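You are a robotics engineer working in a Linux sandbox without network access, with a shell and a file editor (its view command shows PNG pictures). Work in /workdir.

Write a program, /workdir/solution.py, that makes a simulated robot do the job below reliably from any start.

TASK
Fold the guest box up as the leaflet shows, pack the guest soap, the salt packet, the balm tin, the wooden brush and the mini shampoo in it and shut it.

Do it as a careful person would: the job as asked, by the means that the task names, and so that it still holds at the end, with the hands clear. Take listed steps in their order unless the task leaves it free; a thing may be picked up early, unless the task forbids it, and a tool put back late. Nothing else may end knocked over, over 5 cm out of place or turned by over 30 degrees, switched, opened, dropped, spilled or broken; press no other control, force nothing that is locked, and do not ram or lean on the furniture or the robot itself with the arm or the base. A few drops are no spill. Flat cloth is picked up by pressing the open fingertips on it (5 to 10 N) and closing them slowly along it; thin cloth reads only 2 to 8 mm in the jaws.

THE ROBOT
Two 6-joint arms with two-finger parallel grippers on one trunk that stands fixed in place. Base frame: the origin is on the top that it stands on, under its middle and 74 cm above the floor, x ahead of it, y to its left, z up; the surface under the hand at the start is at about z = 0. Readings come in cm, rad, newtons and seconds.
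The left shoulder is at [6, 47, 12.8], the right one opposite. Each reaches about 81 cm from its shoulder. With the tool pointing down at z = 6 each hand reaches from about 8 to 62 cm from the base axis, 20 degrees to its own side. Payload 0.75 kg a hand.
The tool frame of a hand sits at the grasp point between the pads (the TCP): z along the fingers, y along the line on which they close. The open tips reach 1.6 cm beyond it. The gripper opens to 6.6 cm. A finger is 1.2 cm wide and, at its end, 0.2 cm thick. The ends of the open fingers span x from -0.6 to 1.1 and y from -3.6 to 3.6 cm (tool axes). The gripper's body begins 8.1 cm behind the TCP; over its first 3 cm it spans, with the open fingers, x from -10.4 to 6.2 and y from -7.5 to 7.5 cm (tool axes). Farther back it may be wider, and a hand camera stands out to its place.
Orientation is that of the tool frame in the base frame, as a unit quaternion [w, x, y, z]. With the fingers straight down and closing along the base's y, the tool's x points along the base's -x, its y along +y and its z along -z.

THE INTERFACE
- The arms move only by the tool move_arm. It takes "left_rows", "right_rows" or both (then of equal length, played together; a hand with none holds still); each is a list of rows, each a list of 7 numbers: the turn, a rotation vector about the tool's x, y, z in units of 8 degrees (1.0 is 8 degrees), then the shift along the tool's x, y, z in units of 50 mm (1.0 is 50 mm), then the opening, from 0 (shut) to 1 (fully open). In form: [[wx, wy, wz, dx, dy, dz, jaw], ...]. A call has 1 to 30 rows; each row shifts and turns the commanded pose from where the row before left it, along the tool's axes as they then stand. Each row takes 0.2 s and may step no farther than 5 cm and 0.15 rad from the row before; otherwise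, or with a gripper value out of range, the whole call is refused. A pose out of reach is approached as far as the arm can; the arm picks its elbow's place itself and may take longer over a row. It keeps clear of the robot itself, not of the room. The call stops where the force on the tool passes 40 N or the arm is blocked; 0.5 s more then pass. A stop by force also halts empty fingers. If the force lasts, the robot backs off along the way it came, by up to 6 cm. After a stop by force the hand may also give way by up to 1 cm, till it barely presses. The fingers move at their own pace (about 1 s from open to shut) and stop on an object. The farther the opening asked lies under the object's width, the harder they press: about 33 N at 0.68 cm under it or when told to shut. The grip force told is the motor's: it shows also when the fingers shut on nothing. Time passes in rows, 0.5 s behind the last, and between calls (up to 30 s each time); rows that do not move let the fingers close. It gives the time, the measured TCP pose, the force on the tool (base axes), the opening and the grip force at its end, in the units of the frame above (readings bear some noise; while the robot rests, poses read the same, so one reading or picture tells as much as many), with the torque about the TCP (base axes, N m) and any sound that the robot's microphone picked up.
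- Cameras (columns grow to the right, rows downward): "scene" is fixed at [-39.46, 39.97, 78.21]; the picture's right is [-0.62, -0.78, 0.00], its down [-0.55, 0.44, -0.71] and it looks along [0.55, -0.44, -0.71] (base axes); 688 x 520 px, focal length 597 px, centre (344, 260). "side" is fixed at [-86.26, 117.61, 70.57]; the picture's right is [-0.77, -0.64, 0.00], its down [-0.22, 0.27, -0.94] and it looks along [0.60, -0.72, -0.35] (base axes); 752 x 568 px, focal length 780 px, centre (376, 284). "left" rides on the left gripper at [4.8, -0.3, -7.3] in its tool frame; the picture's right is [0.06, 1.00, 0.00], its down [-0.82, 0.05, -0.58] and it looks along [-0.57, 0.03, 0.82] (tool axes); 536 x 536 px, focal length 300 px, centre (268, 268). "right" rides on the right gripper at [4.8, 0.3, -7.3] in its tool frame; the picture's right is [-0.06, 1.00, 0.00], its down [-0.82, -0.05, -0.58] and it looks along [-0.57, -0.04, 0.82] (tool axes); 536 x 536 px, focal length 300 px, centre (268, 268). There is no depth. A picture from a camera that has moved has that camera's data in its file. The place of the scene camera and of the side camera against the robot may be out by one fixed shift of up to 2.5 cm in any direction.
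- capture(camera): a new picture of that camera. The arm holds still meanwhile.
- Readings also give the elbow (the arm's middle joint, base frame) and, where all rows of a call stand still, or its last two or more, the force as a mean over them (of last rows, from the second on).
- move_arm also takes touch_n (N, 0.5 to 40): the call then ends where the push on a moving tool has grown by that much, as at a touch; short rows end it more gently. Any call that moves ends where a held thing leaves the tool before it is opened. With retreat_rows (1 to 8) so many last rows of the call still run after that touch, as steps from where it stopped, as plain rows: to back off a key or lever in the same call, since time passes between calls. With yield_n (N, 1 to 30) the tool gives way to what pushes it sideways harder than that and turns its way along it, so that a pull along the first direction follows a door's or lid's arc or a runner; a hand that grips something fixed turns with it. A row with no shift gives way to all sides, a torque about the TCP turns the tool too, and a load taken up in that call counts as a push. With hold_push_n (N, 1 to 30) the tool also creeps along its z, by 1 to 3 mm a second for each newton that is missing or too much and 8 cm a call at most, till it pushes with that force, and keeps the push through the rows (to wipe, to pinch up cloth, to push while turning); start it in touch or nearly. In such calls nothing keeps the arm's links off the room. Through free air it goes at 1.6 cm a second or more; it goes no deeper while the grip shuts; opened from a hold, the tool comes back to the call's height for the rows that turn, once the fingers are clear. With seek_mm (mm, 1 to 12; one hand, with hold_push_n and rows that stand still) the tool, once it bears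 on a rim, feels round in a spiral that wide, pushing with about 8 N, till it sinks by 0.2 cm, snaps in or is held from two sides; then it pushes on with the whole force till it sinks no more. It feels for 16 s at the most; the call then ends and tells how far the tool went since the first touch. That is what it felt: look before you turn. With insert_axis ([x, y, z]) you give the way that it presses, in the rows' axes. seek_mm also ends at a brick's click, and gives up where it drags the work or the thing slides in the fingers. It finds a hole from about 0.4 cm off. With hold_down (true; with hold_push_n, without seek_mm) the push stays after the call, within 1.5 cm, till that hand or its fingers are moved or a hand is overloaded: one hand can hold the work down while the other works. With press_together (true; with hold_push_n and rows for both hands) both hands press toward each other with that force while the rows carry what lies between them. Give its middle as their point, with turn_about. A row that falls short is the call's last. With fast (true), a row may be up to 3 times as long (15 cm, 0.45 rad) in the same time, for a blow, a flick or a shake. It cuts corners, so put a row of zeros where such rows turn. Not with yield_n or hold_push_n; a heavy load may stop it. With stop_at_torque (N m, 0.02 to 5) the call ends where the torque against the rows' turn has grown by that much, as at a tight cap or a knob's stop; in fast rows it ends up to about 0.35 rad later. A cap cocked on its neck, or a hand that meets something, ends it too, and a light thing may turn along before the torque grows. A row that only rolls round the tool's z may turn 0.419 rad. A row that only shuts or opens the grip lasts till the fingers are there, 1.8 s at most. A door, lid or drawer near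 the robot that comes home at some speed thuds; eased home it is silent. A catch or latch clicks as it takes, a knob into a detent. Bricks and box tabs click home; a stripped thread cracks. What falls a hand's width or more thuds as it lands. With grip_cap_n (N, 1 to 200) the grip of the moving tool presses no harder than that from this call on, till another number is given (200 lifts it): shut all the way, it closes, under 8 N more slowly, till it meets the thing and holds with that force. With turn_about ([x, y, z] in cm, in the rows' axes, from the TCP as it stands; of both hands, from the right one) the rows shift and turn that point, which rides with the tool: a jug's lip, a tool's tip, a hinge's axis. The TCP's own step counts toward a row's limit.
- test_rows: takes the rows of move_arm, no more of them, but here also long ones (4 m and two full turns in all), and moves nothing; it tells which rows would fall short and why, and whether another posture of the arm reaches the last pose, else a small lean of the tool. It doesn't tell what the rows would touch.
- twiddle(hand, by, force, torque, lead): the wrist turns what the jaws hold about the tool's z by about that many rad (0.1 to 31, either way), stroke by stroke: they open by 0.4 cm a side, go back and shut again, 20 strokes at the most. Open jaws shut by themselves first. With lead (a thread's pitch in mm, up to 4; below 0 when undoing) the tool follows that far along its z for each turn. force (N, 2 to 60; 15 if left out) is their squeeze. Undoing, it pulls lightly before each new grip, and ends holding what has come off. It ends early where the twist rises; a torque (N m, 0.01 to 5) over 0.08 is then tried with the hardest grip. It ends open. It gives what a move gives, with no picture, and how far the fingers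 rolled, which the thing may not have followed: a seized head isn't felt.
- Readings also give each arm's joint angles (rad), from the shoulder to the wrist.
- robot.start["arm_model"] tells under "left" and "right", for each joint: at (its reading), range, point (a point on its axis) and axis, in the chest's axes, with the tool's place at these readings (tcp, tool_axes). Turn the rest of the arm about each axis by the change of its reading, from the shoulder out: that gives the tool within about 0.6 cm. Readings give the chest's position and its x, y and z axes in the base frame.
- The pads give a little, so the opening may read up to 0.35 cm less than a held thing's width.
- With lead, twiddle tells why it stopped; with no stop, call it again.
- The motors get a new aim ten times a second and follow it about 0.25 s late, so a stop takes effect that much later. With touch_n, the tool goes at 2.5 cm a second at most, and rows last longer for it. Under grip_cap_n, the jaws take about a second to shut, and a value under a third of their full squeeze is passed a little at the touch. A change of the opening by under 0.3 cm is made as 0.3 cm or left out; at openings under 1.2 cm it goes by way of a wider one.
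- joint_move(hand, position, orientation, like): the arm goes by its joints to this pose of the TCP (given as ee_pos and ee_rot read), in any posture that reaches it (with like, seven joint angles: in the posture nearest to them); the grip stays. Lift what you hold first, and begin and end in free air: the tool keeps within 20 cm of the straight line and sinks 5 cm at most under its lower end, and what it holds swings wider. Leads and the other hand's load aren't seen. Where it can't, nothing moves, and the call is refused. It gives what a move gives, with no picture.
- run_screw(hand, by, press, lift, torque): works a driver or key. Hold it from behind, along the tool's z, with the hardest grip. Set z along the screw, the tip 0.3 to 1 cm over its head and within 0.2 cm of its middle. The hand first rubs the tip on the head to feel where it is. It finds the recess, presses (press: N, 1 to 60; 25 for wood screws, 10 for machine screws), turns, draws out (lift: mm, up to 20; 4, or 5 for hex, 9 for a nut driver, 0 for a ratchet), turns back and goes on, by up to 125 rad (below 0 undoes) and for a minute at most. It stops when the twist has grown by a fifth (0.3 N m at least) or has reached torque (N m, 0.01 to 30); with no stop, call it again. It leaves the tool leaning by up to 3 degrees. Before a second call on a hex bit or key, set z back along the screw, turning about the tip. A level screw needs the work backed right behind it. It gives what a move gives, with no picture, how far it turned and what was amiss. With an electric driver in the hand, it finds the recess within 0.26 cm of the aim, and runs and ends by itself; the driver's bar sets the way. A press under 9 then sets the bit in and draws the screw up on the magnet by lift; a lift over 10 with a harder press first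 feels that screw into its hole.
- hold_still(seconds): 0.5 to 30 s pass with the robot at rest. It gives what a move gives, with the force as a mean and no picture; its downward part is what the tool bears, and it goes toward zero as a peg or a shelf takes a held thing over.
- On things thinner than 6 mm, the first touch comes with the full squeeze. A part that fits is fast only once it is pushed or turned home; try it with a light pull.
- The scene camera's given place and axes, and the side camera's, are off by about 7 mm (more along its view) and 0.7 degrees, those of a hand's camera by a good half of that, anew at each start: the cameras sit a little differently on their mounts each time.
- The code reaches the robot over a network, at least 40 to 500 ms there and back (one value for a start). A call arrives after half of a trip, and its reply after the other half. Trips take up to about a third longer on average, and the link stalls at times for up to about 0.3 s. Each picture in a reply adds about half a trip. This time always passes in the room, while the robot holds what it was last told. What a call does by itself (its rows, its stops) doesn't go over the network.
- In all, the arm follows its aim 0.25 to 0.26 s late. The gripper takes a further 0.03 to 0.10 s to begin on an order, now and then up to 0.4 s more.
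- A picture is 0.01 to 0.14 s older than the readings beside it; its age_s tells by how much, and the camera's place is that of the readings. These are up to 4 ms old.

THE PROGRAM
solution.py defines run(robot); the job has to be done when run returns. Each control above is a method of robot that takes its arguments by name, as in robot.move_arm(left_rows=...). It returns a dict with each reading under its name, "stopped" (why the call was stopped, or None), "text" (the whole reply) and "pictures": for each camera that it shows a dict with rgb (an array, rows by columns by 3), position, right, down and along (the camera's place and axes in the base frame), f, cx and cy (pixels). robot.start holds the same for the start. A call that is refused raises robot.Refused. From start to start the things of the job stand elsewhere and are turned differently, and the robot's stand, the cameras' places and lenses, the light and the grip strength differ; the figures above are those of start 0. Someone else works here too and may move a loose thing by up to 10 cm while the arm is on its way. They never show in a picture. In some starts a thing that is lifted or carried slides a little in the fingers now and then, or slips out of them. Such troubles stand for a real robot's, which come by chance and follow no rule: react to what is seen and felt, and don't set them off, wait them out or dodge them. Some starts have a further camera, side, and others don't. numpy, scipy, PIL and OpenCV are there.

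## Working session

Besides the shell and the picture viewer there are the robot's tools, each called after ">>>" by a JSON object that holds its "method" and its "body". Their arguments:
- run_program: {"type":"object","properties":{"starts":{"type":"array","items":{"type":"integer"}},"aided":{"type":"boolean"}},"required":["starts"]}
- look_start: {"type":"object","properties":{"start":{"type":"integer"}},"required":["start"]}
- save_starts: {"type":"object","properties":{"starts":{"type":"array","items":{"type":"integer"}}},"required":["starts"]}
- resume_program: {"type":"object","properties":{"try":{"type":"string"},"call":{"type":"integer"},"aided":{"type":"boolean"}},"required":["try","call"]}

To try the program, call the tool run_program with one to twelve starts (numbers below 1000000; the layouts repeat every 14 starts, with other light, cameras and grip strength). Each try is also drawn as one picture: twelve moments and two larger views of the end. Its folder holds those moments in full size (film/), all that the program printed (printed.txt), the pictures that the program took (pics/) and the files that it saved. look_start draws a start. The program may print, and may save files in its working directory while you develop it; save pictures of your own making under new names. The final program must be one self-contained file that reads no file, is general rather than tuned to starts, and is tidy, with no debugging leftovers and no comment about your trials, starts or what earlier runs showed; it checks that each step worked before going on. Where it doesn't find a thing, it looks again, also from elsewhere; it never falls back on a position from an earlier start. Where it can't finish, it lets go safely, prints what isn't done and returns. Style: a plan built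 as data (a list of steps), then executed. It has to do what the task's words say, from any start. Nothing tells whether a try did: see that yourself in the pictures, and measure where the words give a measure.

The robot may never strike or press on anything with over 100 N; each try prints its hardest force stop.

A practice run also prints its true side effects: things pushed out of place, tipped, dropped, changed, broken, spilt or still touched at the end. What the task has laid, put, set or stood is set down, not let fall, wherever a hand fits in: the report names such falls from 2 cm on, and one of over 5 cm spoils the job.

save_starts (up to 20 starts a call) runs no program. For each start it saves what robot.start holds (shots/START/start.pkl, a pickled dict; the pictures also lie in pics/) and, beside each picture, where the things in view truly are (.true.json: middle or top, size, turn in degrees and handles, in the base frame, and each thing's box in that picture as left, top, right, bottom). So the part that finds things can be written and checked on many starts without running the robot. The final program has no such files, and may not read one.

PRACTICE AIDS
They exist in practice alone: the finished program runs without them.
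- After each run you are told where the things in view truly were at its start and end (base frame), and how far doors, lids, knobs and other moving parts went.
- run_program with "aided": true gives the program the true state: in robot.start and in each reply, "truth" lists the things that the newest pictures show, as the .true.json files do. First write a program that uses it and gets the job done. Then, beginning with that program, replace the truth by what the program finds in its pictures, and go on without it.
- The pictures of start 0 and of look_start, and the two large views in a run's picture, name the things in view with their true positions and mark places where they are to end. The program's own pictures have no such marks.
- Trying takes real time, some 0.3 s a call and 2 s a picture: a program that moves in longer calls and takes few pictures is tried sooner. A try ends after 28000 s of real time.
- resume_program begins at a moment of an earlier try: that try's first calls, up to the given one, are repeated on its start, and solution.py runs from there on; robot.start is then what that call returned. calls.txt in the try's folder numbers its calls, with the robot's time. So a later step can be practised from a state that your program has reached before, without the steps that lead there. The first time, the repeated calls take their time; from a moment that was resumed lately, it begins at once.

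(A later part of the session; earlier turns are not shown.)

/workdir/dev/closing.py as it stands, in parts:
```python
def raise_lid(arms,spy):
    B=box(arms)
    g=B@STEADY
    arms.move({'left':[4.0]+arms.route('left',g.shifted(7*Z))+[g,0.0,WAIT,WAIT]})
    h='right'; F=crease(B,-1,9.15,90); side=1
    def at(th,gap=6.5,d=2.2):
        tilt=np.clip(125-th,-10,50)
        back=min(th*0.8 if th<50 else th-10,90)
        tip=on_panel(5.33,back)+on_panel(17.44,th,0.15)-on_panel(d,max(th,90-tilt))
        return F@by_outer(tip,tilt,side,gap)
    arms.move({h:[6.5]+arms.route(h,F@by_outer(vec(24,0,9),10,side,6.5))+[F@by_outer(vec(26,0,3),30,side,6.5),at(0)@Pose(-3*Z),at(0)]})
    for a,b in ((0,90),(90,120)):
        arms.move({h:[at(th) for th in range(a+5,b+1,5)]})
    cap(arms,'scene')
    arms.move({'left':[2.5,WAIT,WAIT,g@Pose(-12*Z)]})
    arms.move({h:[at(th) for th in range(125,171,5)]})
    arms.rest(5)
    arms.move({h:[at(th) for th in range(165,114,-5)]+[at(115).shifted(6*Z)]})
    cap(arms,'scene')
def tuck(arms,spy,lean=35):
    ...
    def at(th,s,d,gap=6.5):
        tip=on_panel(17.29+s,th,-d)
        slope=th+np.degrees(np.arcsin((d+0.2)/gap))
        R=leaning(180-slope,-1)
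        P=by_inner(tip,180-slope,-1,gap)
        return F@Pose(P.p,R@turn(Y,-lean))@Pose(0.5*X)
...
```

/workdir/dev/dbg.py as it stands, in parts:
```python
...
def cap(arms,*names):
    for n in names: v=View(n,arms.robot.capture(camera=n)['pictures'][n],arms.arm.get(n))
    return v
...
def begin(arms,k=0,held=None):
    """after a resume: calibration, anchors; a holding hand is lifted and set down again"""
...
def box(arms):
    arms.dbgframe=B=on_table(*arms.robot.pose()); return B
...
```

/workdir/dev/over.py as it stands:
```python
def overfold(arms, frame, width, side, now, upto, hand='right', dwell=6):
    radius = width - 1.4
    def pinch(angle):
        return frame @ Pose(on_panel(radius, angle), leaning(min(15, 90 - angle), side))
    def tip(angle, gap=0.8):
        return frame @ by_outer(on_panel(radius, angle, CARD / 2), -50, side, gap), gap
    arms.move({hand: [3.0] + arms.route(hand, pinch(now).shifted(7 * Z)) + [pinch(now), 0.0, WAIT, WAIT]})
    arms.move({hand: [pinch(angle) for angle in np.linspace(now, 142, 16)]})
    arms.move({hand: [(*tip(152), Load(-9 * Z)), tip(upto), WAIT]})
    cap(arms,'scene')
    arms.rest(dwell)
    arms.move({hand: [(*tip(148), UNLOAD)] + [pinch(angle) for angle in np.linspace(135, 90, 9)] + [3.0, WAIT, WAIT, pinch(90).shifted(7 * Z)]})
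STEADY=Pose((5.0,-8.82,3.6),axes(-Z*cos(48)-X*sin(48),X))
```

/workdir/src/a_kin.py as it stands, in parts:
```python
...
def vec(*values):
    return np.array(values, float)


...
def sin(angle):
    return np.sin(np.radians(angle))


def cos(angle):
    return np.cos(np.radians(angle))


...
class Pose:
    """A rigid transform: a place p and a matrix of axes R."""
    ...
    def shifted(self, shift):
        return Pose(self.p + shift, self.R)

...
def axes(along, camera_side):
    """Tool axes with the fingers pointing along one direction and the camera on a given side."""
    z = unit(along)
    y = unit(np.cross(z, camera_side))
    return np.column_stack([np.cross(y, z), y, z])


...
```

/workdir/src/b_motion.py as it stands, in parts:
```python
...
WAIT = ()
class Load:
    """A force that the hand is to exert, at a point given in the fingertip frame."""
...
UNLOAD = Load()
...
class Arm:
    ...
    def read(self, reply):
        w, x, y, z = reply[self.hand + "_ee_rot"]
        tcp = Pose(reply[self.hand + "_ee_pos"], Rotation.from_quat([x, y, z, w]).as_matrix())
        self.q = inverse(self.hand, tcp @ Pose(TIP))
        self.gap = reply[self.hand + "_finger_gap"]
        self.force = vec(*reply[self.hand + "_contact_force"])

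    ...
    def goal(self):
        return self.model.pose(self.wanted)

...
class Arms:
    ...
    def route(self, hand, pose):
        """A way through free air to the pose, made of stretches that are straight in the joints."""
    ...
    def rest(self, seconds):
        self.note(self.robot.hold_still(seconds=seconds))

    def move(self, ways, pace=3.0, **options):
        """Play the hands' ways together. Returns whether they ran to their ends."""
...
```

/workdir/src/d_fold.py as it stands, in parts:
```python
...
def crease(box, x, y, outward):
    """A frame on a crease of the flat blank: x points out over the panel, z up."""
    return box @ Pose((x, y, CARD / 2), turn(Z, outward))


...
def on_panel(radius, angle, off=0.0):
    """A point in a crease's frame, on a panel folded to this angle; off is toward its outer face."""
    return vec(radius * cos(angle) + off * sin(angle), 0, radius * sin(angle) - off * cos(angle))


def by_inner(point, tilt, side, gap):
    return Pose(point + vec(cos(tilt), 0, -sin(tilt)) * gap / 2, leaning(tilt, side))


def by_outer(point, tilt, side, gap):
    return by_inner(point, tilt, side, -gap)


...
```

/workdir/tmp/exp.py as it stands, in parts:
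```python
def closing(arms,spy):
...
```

>>> {"method": "resume_program", "body": {"try": "072_start0", "call": 264, "aided": true}}

```text
start 0: the program ran to its end; ended at 803 s after 7 calls; force stops 1, the hardest at 40 N; side effects: none; picture: runs/074_start0/film.png
truly, at the start (base frame, cm): guest box middle [6.9, -17.6, 0.2], turned -6.0 degrees; guest soap middle [36.8, -44.6, 1.1], turned 117.0 degrees; guest box inside top [6.9, -17.5, 0.3], turned -6.0 degrees; salt packet middle [38.5, 27.4, 1.1], turned -124.0 degrees; balm tin middle [25.6, -33.0, 1.0], turned 54.0 degrees; wooden brush middle [4.0, 30.7, 1.1], turned 99.0 degrees; mini shampoo middle [23.2, 28.4, 1.1], turned -113.0 degrees; guest box leaflet middle [38.9, -0.6, 13.3], turned -77.0 degrees; guest box right lid wing middle [20.5, 4.6, 0.2], turned to 0.0 degrees (shut 90.0, open 0.0); guest box right side middle [19.2, -18.9, 0.2], turned to 0.0 degrees (shut 90.0, open 0.0); guest box right front ear middle [18.0, -30.6, 0.2], turned to -0.0 degrees (shut 90.0, open 0.0); guest box right back ear middle [20.3, -7.2, 0.2], turned to 0.0 degrees (shut 90.0, open 0.0); guest box lid flap middle [10.3, 16.2, 0.2], turned to 0.0 degrees (shut 90.0, open 0.0); guest box lid middle [9.2, 5.4, 0.2], turned to 0.0 degrees (shut 90.0, open 0.0); pocket tissue pack middle [54.0, 37.0, 5.3], turned -98.0 degrees; guest box front wall middle [5.7, -29.4, 0.2], turned to -0.0 degrees (shut 90.0, open 0.0)
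truly, at the end (base frame, cm): guest box middle [13.1, -17.3, 0.2], turned 91.0 degrees; guest soap middle [16.3, -21.9, 1.4], turned -89.0 degrees; guest box inside top [13.0, -17.3, 0.3], turned 91.0 degrees; salt packet middle [17.2, -12.8, 1.4], turned -91.0 degrees; balm tin middle [10.1, -23.0, 1.3], turned -89.0 degrees; wooden brush middle [7.1, -16.5, 1.4], turned 91.0 degrees; mini shampoo middle [12.0, -13.3, 1.4], turned -90.0 degrees; guest box wall top middle [22.0, -17.2, 5.5], turned to 87.4 degrees (shut 90.0, open 0.0); guest box front wall middle [22.3, -17.2, 2.8], turned to 89.5 degrees (shut 90.0, open 0.0); guest box inner wall middle [21.6, -17.2, 2.9], turned to 91.8 degrees (shut 90.0, open 0.0); guest box left side middle [13.3, -27.0, 2.8], turned to 89.7 degrees (shut 90.0, open 0.0); guest box right side middle [13.0, -7.6, 2.8], turned to 89.4 degrees (shut 90.0, open 0.0); guest box leaflet middle [38.8, -0.9, 13.3], turned -77.0 degrees; guest box left back ear middle [4.3, -24.2, 2.8], turned to 89.0 degrees (shut 90.0, open 0.0); guest box right back ear middle [4.2, -10.7, 2.8], turned to 89.0 degrees (shut 90.0, open 0.0); guest box back wall middle [1.3, -17.5, 0.2], turned to 0.1 degrees (shut 90.0, open 0.0)
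truly, parts that move: guest box right lid wing turns from 90 (shut) to 0 (open) degrees: 0 at the start, 0 to 84.4 on the way, 84.4 at the end; guest box right side turns from 90 (shut) to 0 (open) degrees: 0 at the start, 0 to 89.4 on the way, 89.4 at the end; guest box right front ear turns from 90 (shut) to 0 (open) degrees: -0 at the start, -0 to -0 on the way, -0 at the end; guest box right back ear turns from 90 (shut) to 0 (open) degrees: 0 at the start, 0 to 89 on the way, 89 at the end; guest box lid flap turns from 90 (shut) to 0 (open) degrees: 0 at the start, 0 to 48.1 on the way, 48.1 at the end; guest box lid turns from 90 (shut) to 0 (open) degrees: 0 at the start, -0.1 to 0 on the way, -0.1 at the end; guest box front wall turns from 90 (shut) to 0 (open) degrees: -0 at the start, -0 to 89.6 on the way, 89.5 at the end; guest box back wall turns from 90 (shut) to 0 (open) degrees: 0 at the start, 0 to 0.1 on the way, 0.1 at the end
```

```bash
/workdir/dev/lg
```

```text
runs/074_start0/
#3 cap scene | 13.0 -23.3 90 LLW=93 LF=48 RLW=84
#6 cap scene | 13.1 -17.3 91
   !! ['stopped in row 25 (left hand): the force on the tool passed its limit at 40 N (the readings are from after the stop) (hand on the other arm); the commanded pose is now th']
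#7 803s l at 4.0 -10.4 11.6 err 0.0 0.0 0.0 F 8 -1 5 gap 1.99 2 | 13.1 -17.3 91
FAIL stopped
```

```bash
cd /workdir && python3 - <<'E'
s=open('dev/closing.py').read()
l="    arms.move({'left':[4.0]+arms.route('left',g.shifted(7*Z))+[g,0.0,WAIT,WAIT]})\n"
s=s.replace(l,"")
s=s.replace("10,side,6.5))+[F@by_outer(vec(26","10,side,6.5))})\n"+l+"    arms.move({h:[F@by_outer(vec(26")
open('dev/closing.py','w').write(s)
E
cat dev/over.py dev/closing.py - <<'EOF' | dev/mk.sh
def experiment(arms,spy):
    begin(arms,0); raise_lid(arms,spy); tuck(arms,spy)
EOF
```

```text
(no output)
```

>>> {"method": "resume_program", "body": {"try": "074_start0", "call": 270, "aided": true}}

```text
start 0: the program ran to its end; ended at 891 s after 35 calls; force stops 0; side effects: none; picture: runs/075_start0/film.png
truly, at the start (base frame, cm): guest box middle [6.9, -17.6, 0.2], turned -6.0 degrees; guest soap middle [36.8, -44.6, 1.1], turned 117.0 degrees; guest box inside top [6.9, -17.5, 0.3], turned -6.0 degrees; salt packet middle [38.5, 27.4, 1.1], turned -124.0 degrees; balm tin middle [25.6, -33.0, 1.0], turned 54.0 degrees; wooden brush middle [4.0, 30.7, 1.1], turned 99.0 degrees; mini shampoo middle [23.2, 28.4, 1.1], turned -113.0 degrees; guest box leaflet middle [38.9, -0.6, 13.3], turned -77.0 degrees; guest box right lid wing middle [20.5, 4.6, 0.2], turned to 0.0 degrees (shut 90.0, open 0.0); guest box right side middle [19.2, -18.9, 0.2], turned to 0.0 degrees (shut 90.0, open 0.0); guest box right front ear middle [18.0, -30.6, 0.2], turned to -0.0 degrees (shut 90.0, open 0.0); guest box right back ear middle [20.3, -7.2, 0.2], turned to 0.0 degrees (shut 90.0, open 0.0); guest box lid flap middle [10.3, 16.2, 0.2], turned to 0.0 degrees (shut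 90.0, open 0.0); guest box lid middle [9.2, 5.4, 0.2], turned to 0.0 degrees (shut 90.0, open 0.0); pocket tissue pack middle [54.0, 37.0, 5.3], turned -98.0 degrees; guest box front wall middle [5.7, -29.4, 0.2], turned to -0.0 degrees (shut 90.0, open 0.0)
truly, at the end (base frame, cm): guest box middle [14.6, -17.0, 0.2], turned 91.0 degrees; guest soap middle [17.7, -21.6, 1.4], turned -88.0 degrees; guest box inside top [14.4, -17.1, 0.3], turned 91.0 degrees; salt packet middle [18.6, -12.5, 1.4], turned -91.0 degrees; balm tin middle [11.6, -22.8, 1.3], turned -88.0 degrees; wooden brush middle [8.6, -16.3, 1.4], turned 91.0 degrees; mini shampoo middle [13.4, -13.0, 1.4], turned -90.0 degrees; guest box lid middle [-8.0, -17.6, 3.2], turned to 20.4 degrees (shut 90.0, open 0.0); guest box wall top middle [23.4, -16.8, 5.5], turned to 85.1 degrees (shut 90.0, open 0.0); guest box back wall middle [2.7, -17.3, 0.2], turned to 0.0 degrees (shut 90.0, open 0.0); guest box right lid wing middle [-7.8, -8.1, 5.2], turned to 84.4 degrees (shut 90.0, open 0.0); guest box left lid wing middle [-7.4, -26.6, 5.2], turned to 93.1 degrees (shut 90.0, open 0.0); guest box right back ear middle [5.5, -10.5, 2.9], turned to 89.0 degrees (shut 90.0, open 0.0); guest box left back ear middle [5.9, -24.0, 2.8], turned to 89.0 degrees (shut 90.0, open 0.0); guest box inner wall middle [23.0, -16.9, 2.9], turned to 94.1 degrees (shut 90.0, open 0.0); guest box front wall middle [23.7, -16.8, 2.8], turned to 89.5 degrees (shut 90.0, open 0.0)
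truly, parts that move: guest box right lid wing turns from 90 (shut) to 0 (open) degrees: 0 at the start, 0 to 84.4 on the way, 84.4 at the end; guest box right side turns from 90 (shut) to 0 (open) degrees: 0 at the start, 0 to 89.4 on the way, 89 at the end; guest box right front ear turns from 90 (shut) to 0 (open) degrees: -0 at the start, -0 to -0 on the way, -0 at the end; guest box right back ear turns from 90 (shut) to 0 (open) degrees: 0 at the start, 0 to 89 on the way, 89 at the end; guest box lid flap turns from 90 (shut) to 0 (open) degrees: 0 at the start, 0 to 105.1 on the way, 105.1 at the end; guest box lid turns from 90 (shut) to 0 (open) degrees: 0 at the start, -32.8 to 20.4 on the way, 20.4 at the end; guest box front wall turns from 90 (shut) to 0 (open) degrees: -0 at the start, -0 to 89.6 on the way, 89.5 at the end; guest box back wall turns from 90 (shut) to 0 (open) degrees: 0 at the start, -0.1 to 0.1 on the way, 0 at the end
```

```bash
/workdir/dev/lg
```

```text
runs/075_start0/
#3 cap scene | 13.1 -17.3 91
#4 804s r at -0.9 30.2 9.8 err 0.1 0.3 0.1 F -3 -2 1 gap 6.54 0 | 13.1 -17.3 91 LLW=93 LF=48 RLW=84
#5 811s l at 5.2 -8.7 3.2 err 0.2 0.2 -0.4 F 3 1 5 gap 0.86 34 | 13.1 -17.3 91 LLW=93 LF=48 RLW=84
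#6 814s r at -1.1 28.9 1.7 err -0.1 0.8 0.7 F 1 7 4 gap 6.57 1 | 13.1 -17.4 91 tilt 3 IW=94 LLW=93 L=-33 LF=105 RLW=84
#7 818s r at -0.9 7.6 22.6 err 0.1 0.0 0.1 F 3 2 1 gap 6.54 0 | 13.9 -17.3 92 IW=95
#8 820s r at -1.1 -1.5 19.0 err -0.1 0.1 0.0 F -0 -1 2 gap 6.54 0 | 13.9 -17.3 92 IW=95
#9 cap scene | 13.9 -17.3 92 IW=95 LLW=93
#10 824s l at 13.8 -8.8 11.3 err -0.1 0.1 -0.3 F -3 -1 -0 gap 2.55 0 | 13.8 -17.0 92 IW=94 LLW=93 WT=85
#11 826s r at -1.1 -9.1 7.7 err -0.1 -0.1 -0.0 F -0 0 0 gap 6.54 0 | 13.8 -17.0 92 IW=94 L=20 WT=85
#13 835s r at -1.1 -0.4 25.8 err -0.1 -0.1 -0.1 F -3 1 -2 gap 6.54 0 | 13.8 -17.0 92 IW=94 LLW=93 WT=85
#14 cap scene | 13.8 -17.0 92 IW=94 WT=85
#15 840s r at 0.0 9.6 3.6 err 0.0 0.0 -0.1 F 0 0 2 gap 0.0 26 | 13.8 -17.0 92 LLW=93 L=20 RLW=84 WT=85
#16 846s l at 1.6 -6.7 13.1 err 0.1 0.0 -0.2 F -1 0 2 gap 6.55 0 | 13.8 -17.0 92 IW=94 L=20 WT=85
#17 847s l at 1.7 -5.4 12.4 err 0.2 -0.0 -0.2 F -4 0 -0 gap 6.55 0 | 13.8 -17.0 92 IW=94 L=20 WT=85
#18 848s l at 1.6 -4.6 11.7 err 0.2 -0.0 -0.3 F -4 0 2 gap 6.55 0 | 13.8 -17.0 92 IW=94 L=20 WT=85
#19 850s l at 1.7 -3.7 11.0 err 0.3 0.1 -0.4 F 1 0 0 gap 6.55 0 | 13.8 -17.0 92 IW=94 L=20 WT=85
#20 851s l at 1.6 -3.4 10.8 err 0.2 0.1 -0.4 F 1 -0 0 gap 6.55 0 | 13.8 -17.0 92 IW=94 L=20 WT=85
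#21 cap scene | 13.8 -17.0 92 IW=94 L=20 WT=85
#22 852s l at 1.7 -3.9 9.5 err 0.2 0.1 -0.4 F 0 0 1 gap 6.55 0 | 13.8 -17.0 92 IW=94 L=20 WT=85
#23 854s l at 1.8 -4.2 7.6 err 0.4 0.1 -0.8 F 3 1 -1 gap 6.55 0 | 13.8 -17.0 92 IW=94 L=20 WT=85
#24 855s l at 1.8 -4.5 6.6 err 0.4 0.1 -0.7 F 6 1 0 gap 6.55 0 | 13.8 -17.0 92 IW=94 L=20 WT=85
#25 856s l at 1.5 -4.5 6.1 err 0.1 0.1 -0.4 F 4 2 -0 gap 6.55 0 | 13.8 -17.0 92 IW=94 L=20 WT=85
#26 858s l at 1.6 -5.8 6.7 err 0.2 -0.2 -0.2 F -6 -3 -1 gap 6.55 0 | 14.5 -16.9 92 IW=94 L=20 WT=85
#27 cap scene | 14.5 -16.9 92 IW=94 L=20 WT=85
#28 860s l at 1.5 -5.7 5.9 err 0.1 -0.1 -0.2 F -6 -2 -0 gap 6.55 0 | 14.5 -16.9 92 IW=94 L=20 WT=85
#29 861s l at 1.2 -5.8 5.8 err -0.2 -0.2 0.6 F 2 -0 9 gap 6.54 0 | 14.6 -17.0 91 IW=94 L=20 WT=85
#31 868s l at 1.4 -5.5 15.0 err 0.0 0.1 -0.2 F -0 -0 -2 gap 6.55 0 | 14.6 -17.0 91 IW=94 LLW=93 L=20 RLW=84 WT=85
#32 cap scene | 14.6 -17.0 91 IW=94 LLW=93 L=20 RLW=84 WT=85
#33 870s r at 0.2 14.0 11.3 err 0.2 -0.1 -0.1 F 1 0 -0 gap 0.0 26 | 14.6 -17.0 91 IW=94 LLW=93 L=20 RLW=84 WT=85
#35 cap scene | 14.6 -17.0 91 IW=94 LLW=93 L=20 RLW=84 WT=85
```

```bash
cd /workdir && python3 - <<'E'
s=open('dev/closing.py').read()
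s=s.replace("vec(24,0,9),10","vec(27.5,0,9),20").replace("[F@by_outer(vec(26,0,3),30,side,6.5),at(0)@Pose(-3*Z),at(0)]","[F@by_outer(vec(27.5,0,2),40,side,6.5),F@by_outer(vec(24.5,0,-1),50,side,6.5),at(0)]")
open('dev/closing.py','w').write(s)
E
cat dev/over.py dev/closing.py - <<'EOF' | dev/mk.sh
def experiment(arms,spy):
    begin(arms,0); raise_lid(arms,spy); tuck(arms,spy)
EOF
```

```text
(no output)
```

>>> {"method": "resume_program", "body": {"try": "074_start0", "call": 270, "aided": true}}

```text
start 0: the program ran to its end; ended at 891 s after 35 calls; force stops 0; side effects: none; picture: runs/076_start0/film.png
truly, at the start (base frame, cm): guest box middle [6.9, -17.6, 0.2], turned -6.0 degrees; guest soap middle [36.8, -44.6, 1.1], turned 117.0 degrees; guest box inside top [6.9, -17.5, 0.3], turned -6.0 degrees; salt packet middle [38.5, 27.4, 1.1], turned -124.0 degrees; balm tin middle [25.6, -33.0, 1.0], turned 54.0 degrees; wooden brush middle [4.0, 30.7, 1.1], turned 99.0 degrees; mini shampoo middle [23.2, 28.4, 1.1], turned -113.0 degrees; guest box leaflet middle [38.9, -0.6, 13.3], turned -77.0 degrees; guest box right lid wing middle [20.5, 4.6, 0.2], turned to 0.0 degrees (shut 90.0, open 0.0); guest box right side middle [19.2, -18.9, 0.2], turned to 0.0 degrees (shut 90.0, open 0.0); guest box right front ear middle [18.0, -30.6, 0.2], turned to -0.0 degrees (shut 90.0, open 0.0); guest box right back ear middle [20.3, -7.2, 0.2], turned to 0.0 degrees (shut 90.0, open 0.0); guest box lid flap middle [10.3, 16.2, 0.2], turned to 0.0 degrees (shut 90.0, open 0.0); guest box lid middle [9.2, 5.4, 0.2], turned to 0.0 degrees (shut 90.0, open 0.0); pocket tissue pack middle [54.0, 37.0, 5.3], turned -98.0 degrees; guest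 box front wall middle [5.7, -29.4, 0.2], turned to -0.0 degrees (shut 90.0, open 0.0)
truly, at the end (base frame, cm): guest box middle [17.4, -16.5, 0.2], turned 94.0 degrees; guest soap middle [20.0, -20.9, 1.4], turned -86.0 degrees; salt packet middle [20.6, -11.7, 1.4], turned -89.0 degrees; balm tin middle [14.3, -22.4, 1.3], turned -85.0 degrees; wooden brush middle [11.0, -16.1, 1.4], turned 94.0 degrees; mini shampoo middle [15.4, -12.5, 1.4], turned -87.0 degrees; guest box lid middle [5.2, -17.4, 12.7], turned to 45.7 degrees (shut 90.0, open 0.0); guest box right lid wing middle [6.6, -7.9, 12.9], turned to 87.7 degrees (shut 90.0, open 0.0); guest box lid flap middle [7.8, -17.2, 21.9], turned to 72.6 degrees (shut 90.0, open 0.0); guest box left lid wing middle [7.9, -26.3, 12.9], turned to 93.0 degrees (shut 90.0, open 0.0); guest box back wall middle [6.5, -17.3, 2.1], turned to 47.5 degrees (shut 90.0, open 0.0); guest box wall top middle [26.2, -15.8, 5.5], turned to 86.6 degrees (shut 90.0, open 0.0); guest box right back ear middle [8.1, -10.4, 2.9], turned to 90.4 degrees (shut 90.0, open 0.0); guest box left back ear middle [9.1, -23.8, 2.8], turned to 90.1 degrees (shut 90.0, open 0.0); guest box inner wall middle [25.8, -15.8, 2.9], turned to 92.7 degrees (shut 90.0, open 0.0); guest box front wall middle [26.6, -15.8, 2.8], turned to 89.5 degrees (shut 90.0, open 0.0)
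truly, parts that move: guest box right lid wing turns from 90 (shut) to 0 (open) degrees: 0 at the start, 0 to 87.7 on the way, 87.7 at the end; guest box right side turns from 90 (shut) to 0 (open) degrees: 0 at the start, 0 to 89.4 on the way, 89 at the end; guest box right front ear turns from 90 (shut) to 0 (open) degrees: -0 at the start, -0 to -0 on the way, -0 at the end; guest box right back ear turns from 90 (shut) to 0 (open) degrees: 0 at the start, 0 to 90.9 on the way, 90.4 at the end; guest box lid flap turns from 90 (shut) to 0 (open) degrees: 0 at the start, 0 to 141.8 on the way, 72.6 at the end; guest box lid turns from 90 (shut) to 0 (open) degrees: 0 at the start, -0.1 to 79.3 on the way, 45.7 at the end; guest box front wall turns from 90 (shut) to 0 (open) degrees: -0 at the start, -0 to 89.5 on the way, 89.5 at the end; guest box wall top turns from 90 (shut) to 0 (open) degrees: 87.4 at the start, 86.6 to 87.4 on the way, 86.6 at the end
```

```bash
/workdir/dev/lg
```

```text
runs/076_start0/
#3 cap scene | 13.1 -17.3 91
#4 805s r at -1.0 33.7 10.4 err -0.0 0.1 0.1 F -3 -3 0 gap 6.54 0 | 13.1 -17.3 91 LLW=93 LF=48 RLW=84
#5 811s l at 5.2 -8.8 3.3 err 0.2 0.0 -0.3 F 2 -0 5 gap 0.86 34 | 13.2 -17.3 90 LLW=93 LF=48 RLW=84
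#6 814s r at -0.9 28.1 1.0 err 0.1 -0.0 -0.1 F 2 3 -2 gap 6.54 0 | 13.2 -17.3 90 LLW=93 LF=48 RLW=84
#7 818s r at -1.0 7.7 22.6 err 0.0 0.1 0.1 F 3 2 1 gap 6.55 0 | 13.3 -17.3 91 LLW=93 L=11 LF=48 RLW=84
#8 820s r at -1.1 -1.4 19.1 err -0.1 0.2 0.1 F 0 2 2 gap 6.55 0 | 13.3 -17.3 91 LLW=93 L=28 LF=48 RLW=84
#9 cap scene | 13.3 -17.3 91 LLW=93 L=28 LF=48 RLW=84
#10 823s l at 13.8 -8.8 11.3 err -0.1 0.0 -0.3 F -3 -1 -1 gap 2.55 0 | 13.6 -17.0 93 LLW=93 L=28 LF=48 RLW=84
#11 826s r at -1.1 -9.1 7.8 err -0.1 -0.1 0.0 F 1 -0 1 gap 6.55 0 | 13.6 -17.0 93 LLW=93 L=79 LF=48 RLW=88
#13 834s r at -1.1 -0.4 25.8 err -0.1 -0.1 -0.2 F -2 0 -2 gap 6.54 0 | 13.6 -17.0 93 LLW=93 L=46 LF=48 RLW=88
#14 cap scene | 13.6 -17.0 93 LLW=93 L=46 LF=48 RLW=88
#15 840s r at 0.1 9.6 3.7 err 0.1 -0.0 0.0 F 1 1 2 gap 0.0 26 | 17.1 -16.8 92 BW=47 LLW=93 L=53 RLW=88
#16 846s l at 1.5 -6.9 13.4 err 0.1 -0.2 0.1 F 2 -0 4 gap 6.54 0 | 17.2 -16.6 93 BW=42 LLW=93 L=73 LF=116 RLW=88
#17 847s l at 1.5 -5.6 12.7 err 0.1 -0.2 0.2 F -6 -2 4 gap 6.55 0 | 17.3 -16.6 93 BW=42 LLW=93 L=64 LF=121 RLW=88
#18 848s l at 1.6 -4.8 12.1 err 0.2 -0.2 0.1 F -5 -2 3 gap 6.55 0 | 17.3 -16.6 93 BW=42 LLW=93 L=60 LF=128 RLW=88
#19 849s l at 1.7 -4.0 11.4 err 0.3 -0.3 -0.0 F -2 -2 3 gap 6.55 0 | 17.4 -16.5 94 BW=41 LLW=93 L=59 LF=136 RLW=88
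#20 850s l at 1.7 -3.7 10.8 err 0.3 -0.2 -0.4 F 6 -0 2 gap 6.55 0 | 17.4 -16.5 94 BW=41 LLW=93 L=60 LF=142 RLW=88
#21 cap scene | 17.4 -16.5 94 BW=41 LLW=93 L=60 LF=142 RLW=88
#22 852s l at 1.7 -4.2 9.5 err 0.3 -0.2 -0.4 F 1 -0 1 gap 6.55 0 | 17.4 -16.5 94 BW=42 L=58 LF=128
#23 854s l at 1.6 -4.2 8.0 err 0.2 0.2 -0.5 F -1 -1 1 gap 6.55 0 | 17.4 -16.5 94 BW=47 L=52 RLW=88
#24 855s l at 1.7 -4.4 6.8 err 0.3 0.2 -0.4 F -1 -0 1 gap 6.55 0 | 17.4 -16.5 94 BW=47 L=52 RLW=88
#25 856s l at 1.7 -4.5 5.9 err 0.3 0.2 -0.7 F 6 3 0 gap 6.55 0 | 17.4 -16.5 94 BW=47 L=52
#26 858s l at 1.5 -5.8 6.7 err 0.1 -0.2 -0.2 F -5 -1 -0 gap 6.55 0 | 17.4 -16.5 94 BW=47 L=52
#27 cap scene | 17.4 -16.5 94 BW=47 L=52
#28 859s l at 1.5 -5.8 5.9 err 0.1 -0.2 -0.2 F -6 -2 0 gap 6.55 0 | 17.4 -16.5 94 BW=47 L=52
#29 860s l at 1.4 -5.8 4.9 err 0.0 -0.2 -0.4 F -1 -1 2 gap 6.55 0 | 17.4 -16.5 94 BW=47 L=52
#31 868s l at 1.4 -5.5 15.0 err 0.0 0.1 -0.3 F 1 1 -2 gap 6.55 0 | 17.4 -16.5 94 BW=47 LLW=93 L=52 LF=73 RLW=88
#32 cap scene | 17.4 -16.5 94 BW=47 LLW=93 L=52 LF=73 RLW=88
#33 870s r at 0.2 14.0 11.3 err 0.2 -0.1 -0.1 F 0 -0 -2 gap 0.0 25 | 17.4 -16.5 94 BW=48 LLW=93 L=46 LF=73 RLW=88
#35 cap scene | 17.4 -16.5 94 BW=48 LLW=93 L=46 LF=73 RLW=88
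```

```bash
cd /workdir && cat > dev/closing.py <<'EOF'
def raise_lid(arms,spy):
    B=box(arms)
    g=B@STEADY
    h='right'; F=crease(B,0,9.15,90); side=1
    def at(th,gap=6.5,d=2.2):
        tilt=np.clip(125-th,0,50)
        back=min(th*0.8 if th<50 else th-10,90)
        tip=on_panel(5.33,back)+on_panel(17.44,th,0.15)-on_panel(d,max(th,90-tilt))
        return F@by_outer(tip,tilt,side,gap)
    def over(th,s,d,gap=6.5):
        slope=th+np.degrees(np.arcsin((d+0.2)/gap))
        return F@by_inner(5.33*Z+on_panel(17.29+s,th,-d),180-slope,side,gap)
    arms.move({h:[6.5]+arms.route(h,F@by_outer(vec(27.5,0,9),20,side,6.5))})
    arms.move({'left':[4.0]+arms.route('left',g.shifted(7*Z))+[g,0.0,WAIT,WAIT]})
    arms.move({h:[F@by_outer(vec(27.5,0,2),40,side,6.5),F@by_outer(vec(24.5,0,-1),50,side,6.5),at(0)]})
    arms.move({h:[at(th) for th in range(5,121,5)]})
    arms.rest(4)
    arms.move({'left':[3.0,WAIT,WAIT]})
    arms.move({'left':[g@Pose(-12*Z)]})
    arms.move({h:[at(th) for th in range(125,146,5)]+[over(153,3.5,1.7)]})
    stop=B@Pose((0,10.6,3.5),axes(-Z*cos(25)-X*sin(25),X))
    arms.move({'left':[0.0,stop.shifted(B.R@vec(21,-14,4)),stop.shifted(B.R@vec(14,-4,9)),stop.shifted(B.R@vec(7,0.5,4)),stop.shifted(B.R@vec(0,0.5,0)),stop,WAIT]})
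    back=B.R@Y
    for s,N in ((2,0),(1,3),(0,8),(-0.6,10)):
        arms.move({h:[over(153,s+0.5,2),(over(153,s,1.7+0.25*(2-s)),Load(N*back)),WAIT],'left':[Load(-N*back)]})
    cap(arms,'scene')
    for th in (158,163,167,170):
        arms.move({h:[over(th-2,-0.6,2.3),over(th,-0.6,2.3),WAIT]})
    arms.move({h:[(over(170,0.5,2.3),UNLOAD),over(171,0.7,1.5),WAIT],'left':[UNLOAD]})
    cap(arms,'scene')
    arms.move({h:[over(174,0.7,0.8),over(177,0.7,0.0),WAIT]})
    arms.move({h:[over(180,0.7,-0.2),over(181,0.7,-0.4),WAIT]})
    arms.rest(5)
    arms.move({h:[arms[h].goal.shifted(10*Z)]})
    cap(arms,'scene')
    arms.move({'left':[stop.shifted(back),stop.shifted(back+6*Z)]})
    arms.rest(20)
    cap(arms,'scene')
EOF
cat dev/over.py dev/closing.py - <<'EOF' | dev/mk.sh
def experiment(arms,spy):
    begin(arms,0); raise_lid(arms,spy)
EOF
```

```text
(no output)
```

>>> {"method": "resume_program", "body": {"try": "074_start0", "call": 270, "aided": true}}

```text
start 0: the program ran to its end; ended at 835 s after 13 calls; force stops 0; side effects: guest box lid is still touched; picture: runs/077_start0/film.png
truly, at the start (base frame, cm): guest box middle [6.9, -17.6, 0.2], turned -6.0 degrees; guest soap middle [36.8, -44.6, 1.1], turned 117.0 degrees; guest box inside top [6.9, -17.5, 0.3], turned -6.0 degrees; salt packet middle [38.5, 27.4, 1.1], turned -124.0 degrees; balm tin middle [25.6, -33.0, 1.0], turned 54.0 degrees; wooden brush middle [4.0, 30.7, 1.1], turned 99.0 degrees; mini shampoo middle [23.2, 28.4, 1.1], turned -113.0 degrees; guest box leaflet middle [38.9, -0.6, 13.3], turned -77.0 degrees; guest box right lid wing middle [20.5, 4.6, 0.2], turned to 0.0 degrees (shut 90.0, open 0.0); guest box right side middle [19.2, -18.9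, 0.2], turned to 0.0 degrees (shut 90.0, open 0.0); guest box right front ear middle [18.0, -30.6, 0.2], turned to -0.0 degrees (shut 90.0, open 0.0); guest box right back ear middle [20.3, -7.2, 0.2], turned to 0.0 degrees (shut 90.0, open 0.0); guest box lid flap middle [10.3, 16.2, 0.2], turned to 0.0 degrees (shut 90.0, open 0.0); guest box lid middle [9.2, 5.4, 0.2], turned to 0.0 degrees (shut 90.0, open 0.0); pocket tissue pack middle [54.0, 37.0, 5.3], turned -98.0 degrees; guest box front wall middle [5.7, -29.4, 0.2], turned to -0.0 degrees (shut 90.0, open 0.0)
truly, at the end (base frame, cm): guest box middle [13.4, -17.0, 0.2], turned 93.0 degrees; guest soap middle [16.7, -21.4, 1.4], turned -87.0 degrees; salt packet middle [17.3, -12.3, 1.4], turned -89.0 degrees; balm tin middle [10.6, -22.7, 1.3], turned -87.0 degrees; wooden brush middle [7.4, -16.4, 1.4], turned 93.0 degrees; guest box lid flap middle [21.6, -16.6, 13.0], turned to 48.0 degrees (shut 90.0, open 0.0); guest box lid middle [11.9, -17.0, 9.6], turned to 60.9 degrees (shut 90.0, open 0.0); guest box wall top middle [22.3, -16.5, 5.5], turned to 86.6 degrees (shut 90.0, open 0.0); guest box right lid wing middle [12.8, -7.7, 7.9], turned to 87.2 degrees (shut 90.0, open 0.0); guest box inner wall middle [21.9, -16.6, 2.9], turned to 92.6 degrees (shut 90.0, open 0.0); guest box left lid wing middle [13.7, -26.0, 7.9], turned to 93.1 degrees (shut 90.0, open 0.0); guest box right side middle [13.0, -7.3, 2.8], turned to 89.0 degrees (shut 90.0, open 0.0); guest box right back ear middle [4.3, -10.6, 2.9], turned to 90.1 degrees (shut 90.0, open 0.0); guest box left side middle [13.9, -26.6, 2.8], turned to 89.7 degrees (shut 90.0, open 0.0); guest box back wall middle [4.3, -17.4, 2.8],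 turned to 90.5 degrees (shut 90.0, open 0.0); guest box left back ear middle [5.0, -24.1, 2.8], turned to 90.0 degrees (shut 90.0, open 0.0)
truly, parts that move: guest box right lid wing turns from 90 (shut) to 0 (open) degrees: 0 at the start, 0 to 87.2 on the way, 87.2 at the end; guest box right side turns from 90 (shut) to 0 (open) degrees: 0 at the start, 0 to 89.4 on the way, 89 at the end; guest box right front ear turns from 90 (shut) to 0 (open) degrees: -0 at the start, -0 to -0 on the way, -0 at the end; guest box right back ear turns from 90 (shut) to 0 (open) degrees: 0 at the start, 0 to 90.1 on the way, 90.1 at the end; guest box lid flap turns from 90 (shut) to 0 (open) degrees: 0 at the start, 0 to 48.1 on the way, 48 at the end; guest box lid turns from 90 (shut) to 0 (open) degrees: 0 at the start, -0.1 to 60.9 on the way, 60.9 at the end; guest box front wall turns from 90 (shut) to 0 (open) degrees: -0 at the start, -0 to 89.5 on the way, 89.5 at the end; guest box wall top turns from 90 (shut) to 0 (open) degrees: 87.4 at the start, 86.6 to 87.4 on the way, 86.6 at the end
```

```bash
/workdir/dev/lg
```

```text
runs/077_start0/
#3 cap scene | 13.1 -17.3 91
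#5 807s r at -0.2 33.6 10.1 err -0.2 -0.0 -0.1 F 0 -0 1 gap 6.54 0 | 13.1 -17.3 91 LLW=93 LF=48 RLW=84
#6 814s l at 5.0 -8.8 3.3 err 0.0 0.0 -0.3 F -1 0 6 gap 0.86 33 | 13.2 -17.3 91 LLW=93 LF=48 RLW=84
#7 816s r at 0.1 28.1 1.0 err 0.1 -0.0 -0.0 F 2 3 -1 gap 6.54 0 | 13.2 -17.3 91 LLW=93 LF=48 RLW=84
#8 822s r at 0.0 -1.2 19.2 err 0.0 0.4 0.1 F 0 2 2 gap 6.55 0 | 13.2 -17.3 91 LLW=93 L=28 LF=48 RLW=84
#10 828s l at 5.1 -8.9 3.2 err 0.1 -0.1 -0.4 F -1 -2 5 gap 3.02 0 | 13.2 -17.3 91 LLW=93 L=28 LF=48 RLW=84
#11 830s l at 14.0 -8.5 11.5 err 0.0 0.3 -0.1 F -5 -0 -1 gap 3.06 0 | 13.5 -17.0 93 LLW=93 L=28 LF=48 RLW=84
#12 832s r at 0.1 -6.9 13.0 err 0.1 0.1 0.1 F 3 -1 1 gap 6.54 0 | 13.4 -17.0 93 LLW=93 L=61 LF=48 RLW=87
   !! ["left hand out of reach, approached as far as the arm can: row 10 (row 10: the arm would meet the robot's body; short by 0.3 cm and 0.0 rad)"]
#13 835s l at 14.3 6.2 12.2 err 0.0 0.0 0.0 F 3 -1 -1 gap 0.0 23 | 13.4 -17.0 93 LLW=93 L=61 LF=48 RLW=87
FAIL stopped
```

```bash
cd /workdir && python3 - <<'E'
s=open('dev/closing.py').read()
a=s.index("    stop=B@"); b=s.index("    back=B.R@Y")
s=s[:a]+'''    Rs=axes(-Z*cos(25)-X*sin(25),Y)
    stop=B@Pose((0,10.0,3.0),Rs)
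    arms.move({'left':[5.0]+[B@Pose(p,Rs) for p in ((21,-4,12),(17,4,10),(10,6,9.5),(2,8.5,8.5),(0,10.8,7),(0,10.8,3.0))]+[stop,WAIT]})
'''+s[b:]
open('dev/closing.py','w').write(s)
s=open('dev/over.py').read()
s=s.replace("STEADY=Pose((5.0,-8.82,3.6),axes(-Z*cos(48)-X*sin(48),X))","STEADY=Pose((3.0,-8.82,3.2),axes(-Z*cos(40)-X*sin(40),X))")
open('dev/over.py','w').write(s)
E
cat dev/over.py dev/closing.py - <<'EOF' | dev/mk.sh
def experiment(arms,spy):
    begin(arms,0); raise_lid(arms,spy)
EOF
```

```text
(no output)
```

>>> {"method": "resume_program", "body": {"try": "074_start0", "call": 270, "aided": true}}

```text
start 0: the program ran to its end; ended at 885 s after 33 calls; force stops 0; side effects: guest box flap is still touched; picture: runs/078_start0/film.png
truly, at the start (base frame, cm): guest box middle [6.9, -17.6, 0.2], turned -6.0 degrees; guest soap middle [36.8, -44.6, 1.1], turned 117.0 degrees; guest box inside top [6.9, -17.5, 0.3], turned -6.0 degrees; salt packet middle [38.5, 27.4, 1.1], turned -124.0 degrees; balm tin middle [25.6, -33.0, 1.0], turned 54.0 degrees; wooden brush middle [4.0, 30.7, 1.1], turned 99.0 degrees; mini shampoo middle [23.2, 28.4, 1.1], turned -113.0 degrees; guest box leaflet middle [38.9, -0.6, 13.3], turned -77.0 degrees; guest box right lid wing middle [20.5, 4.6, 0.2], turned to 0.0 degrees (shut 90.0, open 0.0); guest box right side middle [19.2, -18.9, 0.2], turned to 0.0 degrees (shut 90.0, open 0.0); guest box right front ear middle [18.0, -30.6, 0.2], turned to -0.0 degrees (shut 90.0, open 0.0); guest box right back ear middle [20.3, -7.2, 0.2], turned to 0.0 degrees (shut 90.0, open 0.0); guest box lid flap middle [10.3, 16.2, 0.2], turned to 0.0 degrees (shut 90.0, open 0.0); guest box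 lid middle [9.2, 5.4, 0.2], turned to 0.0 degrees (shut 90.0, open 0.0); pocket tissue pack middle [54.0, 37.0, 5.3], turned -98.0 degrees; guest box front wall middle [5.7, -29.4, 0.2], turned to -0.0 degrees (shut 90.0, open 0.0)
truly, at the end (base frame, cm): guest box middle [13.8, -18.1, 0.2], turned 86.0 degrees; guest soap middle [16.7, -22.9, 1.4], turned -94.0 degrees; salt packet middle [18.4, -14.0, 1.4], turned -96.0 degrees; balm tin middle [10.3, -23.5, 1.3], turned -94.0 degrees; wooden brush middle [7.9, -16.8, 1.4], turned 86.0 degrees; guest box lid flap middle [19.9, -18.6, 16.0], turned to 35.2 degrees (shut 90.0, open 0.0); guest box lid middle [10.9, -17.9, 10.7], turned to 60.1 degrees (shut 90.0, open 0.0); guest box back wall middle [4.4, -17.4, 2.8], turned to 82.4 degrees (shut 90.0, open 0.0); guest box right back ear middle [5.5, -10.7, 2.8], turned to 89.1 degrees (shut 90.0, open 0.0); guest box left back ear middle [4.5, -24.1, 2.8], turned to 89.1 degrees (shut 90.0, open 0.0); guest box right lid wing middle [13.1, -8.7, 9.2], turned to 87.9 degrees (shut 90.0, open 0.0); guest box wall top middle [22.7, -18.8, 5.5], turned to 86.6 degrees (shut 90.0, open 0.0); guest box left lid wing middle [11.7, -27.0, 9.2], turned to 93.1 degrees (shut 90.0, open 0.0); guest box inner wall middle [22.3, -18.7, 2.9], turned to 92.6 degrees (shut 90.0, open 0.0); guest box right side middle [14.6, -8.4, 2.8], turned to 89.3 degrees (shut 90.0, open 0.0); guest box left side middle [13.1, -27.7, 2.8], turned to 89.7 degrees (shut 90.0, open 0.0)
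truly, parts that move: guest box right lid wing turns from 90 (shut) to 0 (open) degrees: 0 at the start, 0 to 87.9 on the way, 87.9 at the end; guest box right side turns from 90 (shut) to 0 (open) degrees: 0 at the start, 0 to 89.4 on the way, 89.3 at the end; guest box right front ear turns from 90 (shut) to 0 (open) degrees: -0 at the start, -0 to -0 on the way, -0 at the end; guest box right back ear turns from 90 (shut) to 0 (open) degrees: 0 at the start, 0 to 90.1 on the way, 89.1 at the end; guest box lid flap turns from 90 (shut) to 0 (open) degrees: 0 at the start, 0 to 63 on the way, 35.2 at the end; guest box lid turns from 90 (shut) to 0 (open) degrees: 0 at the start, -0.1 to 88.9 on the way, 60.1 at the end; guest box front wall turns from 90 (shut) to 0 (open) degrees: -0 at the start, -0 to 89.6 on the way, 89.5 at the end; guest box wall top turns from 90 (shut) to 0 (open) degrees: 87.4 at the start, 86.6 to 87.4 on the way, 86.6 at the end
```

```bash
/workdir/dev/lg
```

```text
runs/078_start0/
#3 cap scene | 13.1 -17.3 91
#5 807s r at -0.2 33.5 10.2 err -0.2 -0.1 -0.1 F 1 -0 1 gap 6.54 0 | 13.1 -17.3 91 LLW=93 LF=48 RLW=84
#6 814s l at 3.1 -8.7 2.8 err 0.1 0.1 -0.4 F 1 1 7 gap 0.84 33 | 13.1 -17.3 91 LLW=93 LF=48 RLW=84
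#7 817s r at 0.1 28.1 1.0 err 0.1 -0.1 -0.0 F 3 2 -1 gap 6.54 0 | 13.1 -17.3 91 LLW=93 LF=48 RLW=84
#8 822s r at 0.1 -1.2 19.2 err 0.1 0.3 0.2 F 0 1 2 gap 6.55 1 | 13.1 -17.3 91 LLW=93 L=28 LF=48 RLW=84
#10 828s l at 3.3 -8.7 2.5 err 0.3 0.1 -0.7 F 2 1 1 gap 3.04 0 | 13.1 -17.3 91 LLW=93 L=28 LF=48 RLW=84
#11 830s l at 10.8 -8.4 12.4 err 0.0 0.4 -0.0 F -3 -1 -1 gap 3.04 0 | 13.1 -17.3 91 LLW=93 L=28 LF=48 RLW=84
#12 832s r at 0.1 -7.0 13.1 err 0.1 -0.0 0.3 F 3 -1 2 gap 6.54 0 | 13.1 -17.3 91 LLW=93 L=61 LF=48 RLW=88
#14 840s l at 0.0 10.5 3.7 err 0.0 0.5 0.7 F -7 2 1 gap 5.04 0 | 13.9 -17.5 90 BW=90 L=60 LF=48 RLW=88
#15 841s r at 0.1 -5.8 12.0 err 0.1 -0.2 -0.1 F 2 -2 2 gap 6.55 0 | 13.9 -17.5 89 BW=90 L=61 LF=55 RLW=88
#15 841s l at 0.2 10.5 3.7 err 0.2 0.5 0.7 F 6 0 -0 gap 5.04 0 
#16 842s r at 0.1 -5.0 11.7 err 0.1 -0.2 0.1 F 3 -5 4 gap 6.59 2 | 14.0 -17.6 89 BW=90 L=64 LF=63 RLW=88
#16 842s l at 0.1 10.3 3.7 err 0.1 0.3 0.7 F -2 4 2 gap 5.04 0 
#17 844s r at 0.0 -4.4 11.3 err 0.0 -0.4 0.2 F 0 -10 6 gap 6.59 2 | 13.9 -18.0 86 BW=90 L=69 LF=49 RLW=88
#17 844s l at 0.1 10.1 3.7 err 0.1 0.1 0.7 F 3 10 0 gap 5.05 1 
#18 845s r at -0.0 -4.2 11.3 err -0.0 -0.6 0.6 F -3 -14 5 gap 6.59 2 | 13.9 -18.0 86 BW=88 L=71 LF=49 RLW=88
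#18 845s l at 0.1 10.3 3.7 err 0.1 0.3 0.7 F 4 13 -0 gap 5.07 1 
#19 cap scene | 13.9 -18.0 86 BW=88 L=71 LF=49 RLW=88
#20 847s r at -0.0 -4.6 10.1 err -0.0 -0.7 0.5 F -7 -13 5 gap 6.59 3 | 13.9 -18.0 86 BW=88 L=76 LF=49 RLW=88
#21 848s r at -0.0 -5.0 8.9 err -0.0 -0.7 0.4 F -5 -12 3 gap 6.59 2 | 13.9 -18.0 86 BW=88 L=82 LF=49 RLW=88
#22 849s r at -0.1 -5.2 7.9 err -0.1 -0.7 0.3 F -4 -13 1 gap 6.59 2 | 13.8 -18.1 86 BW=88 L=86 LF=49 RLW=88
#23 851s r at -0.2 -5.2 7.2 err -0.2 -0.7 0.4 F -6 -13 3 gap 6.59 2 | 13.8 -18.1 86 BW=88 L=89 LF=35 RLW=88
#24 852s r at -0.1 -5.8 7.2 err -0.1 -0.2 0.0 F 3 -1 1 gap 6.54 0 | 13.8 -18.1 86 BW=90 L=85 LF=39 RLW=88
#24 852s l at 0.1 10.2 3.7 err 0.1 0.2 0.7 F 2 0 1 gap 5.05 0 
#25 cap scene | 13.8 -18.1 86 BW=90 L=85 LF=39 RLW=88
#26 854s r at -0.0 -5.8 6.4 err -0.0 -0.2 0.0 F 2 -2 0 gap 6.55 1 | 13.8 -18.1 86 BW=90 L=86 LF=39 RLW=88
#27 855s r at 0.1 -5.8 6.0 err 0.1 -0.2 0.5 F -3 2 11 gap 6.52 0 | 13.8 -18.1 86 BW=90 L=87 LF=22 RLW=88
#29 862s r at 0.0 -5.5 15.6 err 0.0 0.1 0.1 F 0 0 -1 gap 6.54 0 | 13.8 -18.1 86 BW=90 LLW=93 L=60 LF=34 RLW=88
#30 cap scene | 13.8 -18.1 86 BW=90 LLW=93 L=60 LF=34 RLW=88
#31 864s l at 0.2 10.9 9.3 err 0.2 -0.1 0.3 F 1 -0 -2 gap 5.04 0 | 13.8 -18.1 86 BW=83 LLW=93 L=61 LF=35 RLW=88
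#33 cap scene | 13.8 -18.1 86 BW=82 LLW=93 L=60 LF=35 RLW=88
```

```bash
cd /workdir && ls runs/078_start0 runs/078_start0/film && python3 - <<'E'
import cv2
ims=[cv2.imread(f'runs/078_start0/c{n:03d}_scene.png')[30:330,280:580] for n in (19,33)]
cv2.imwrite('tmp/a.png',cv2.convertScaleAbs(cv2.resize(cv2.hconcat(ims),None,fx=2.2,fy=2.2,interpolation=cv2.INTER_CUBIC),alpha=1.6))
E
```

```text
runs/078_start0:
c003_scene.png
c019_scene.png
c025_scene.png
c030_scene.png
c033_scene.png
calls.txt
film
film.png
log.txt
pics
printed.txt
rec.pkl
solution.py

runs/078_start0/film:
00_797s.png
01_797s.png
02_797s.png
03_799s.png
04_841s.png
05_845s.png
06_845s.png
07_852s.png
08_862s.png
09_885s.png
10_885s.png
11_885s.png
```

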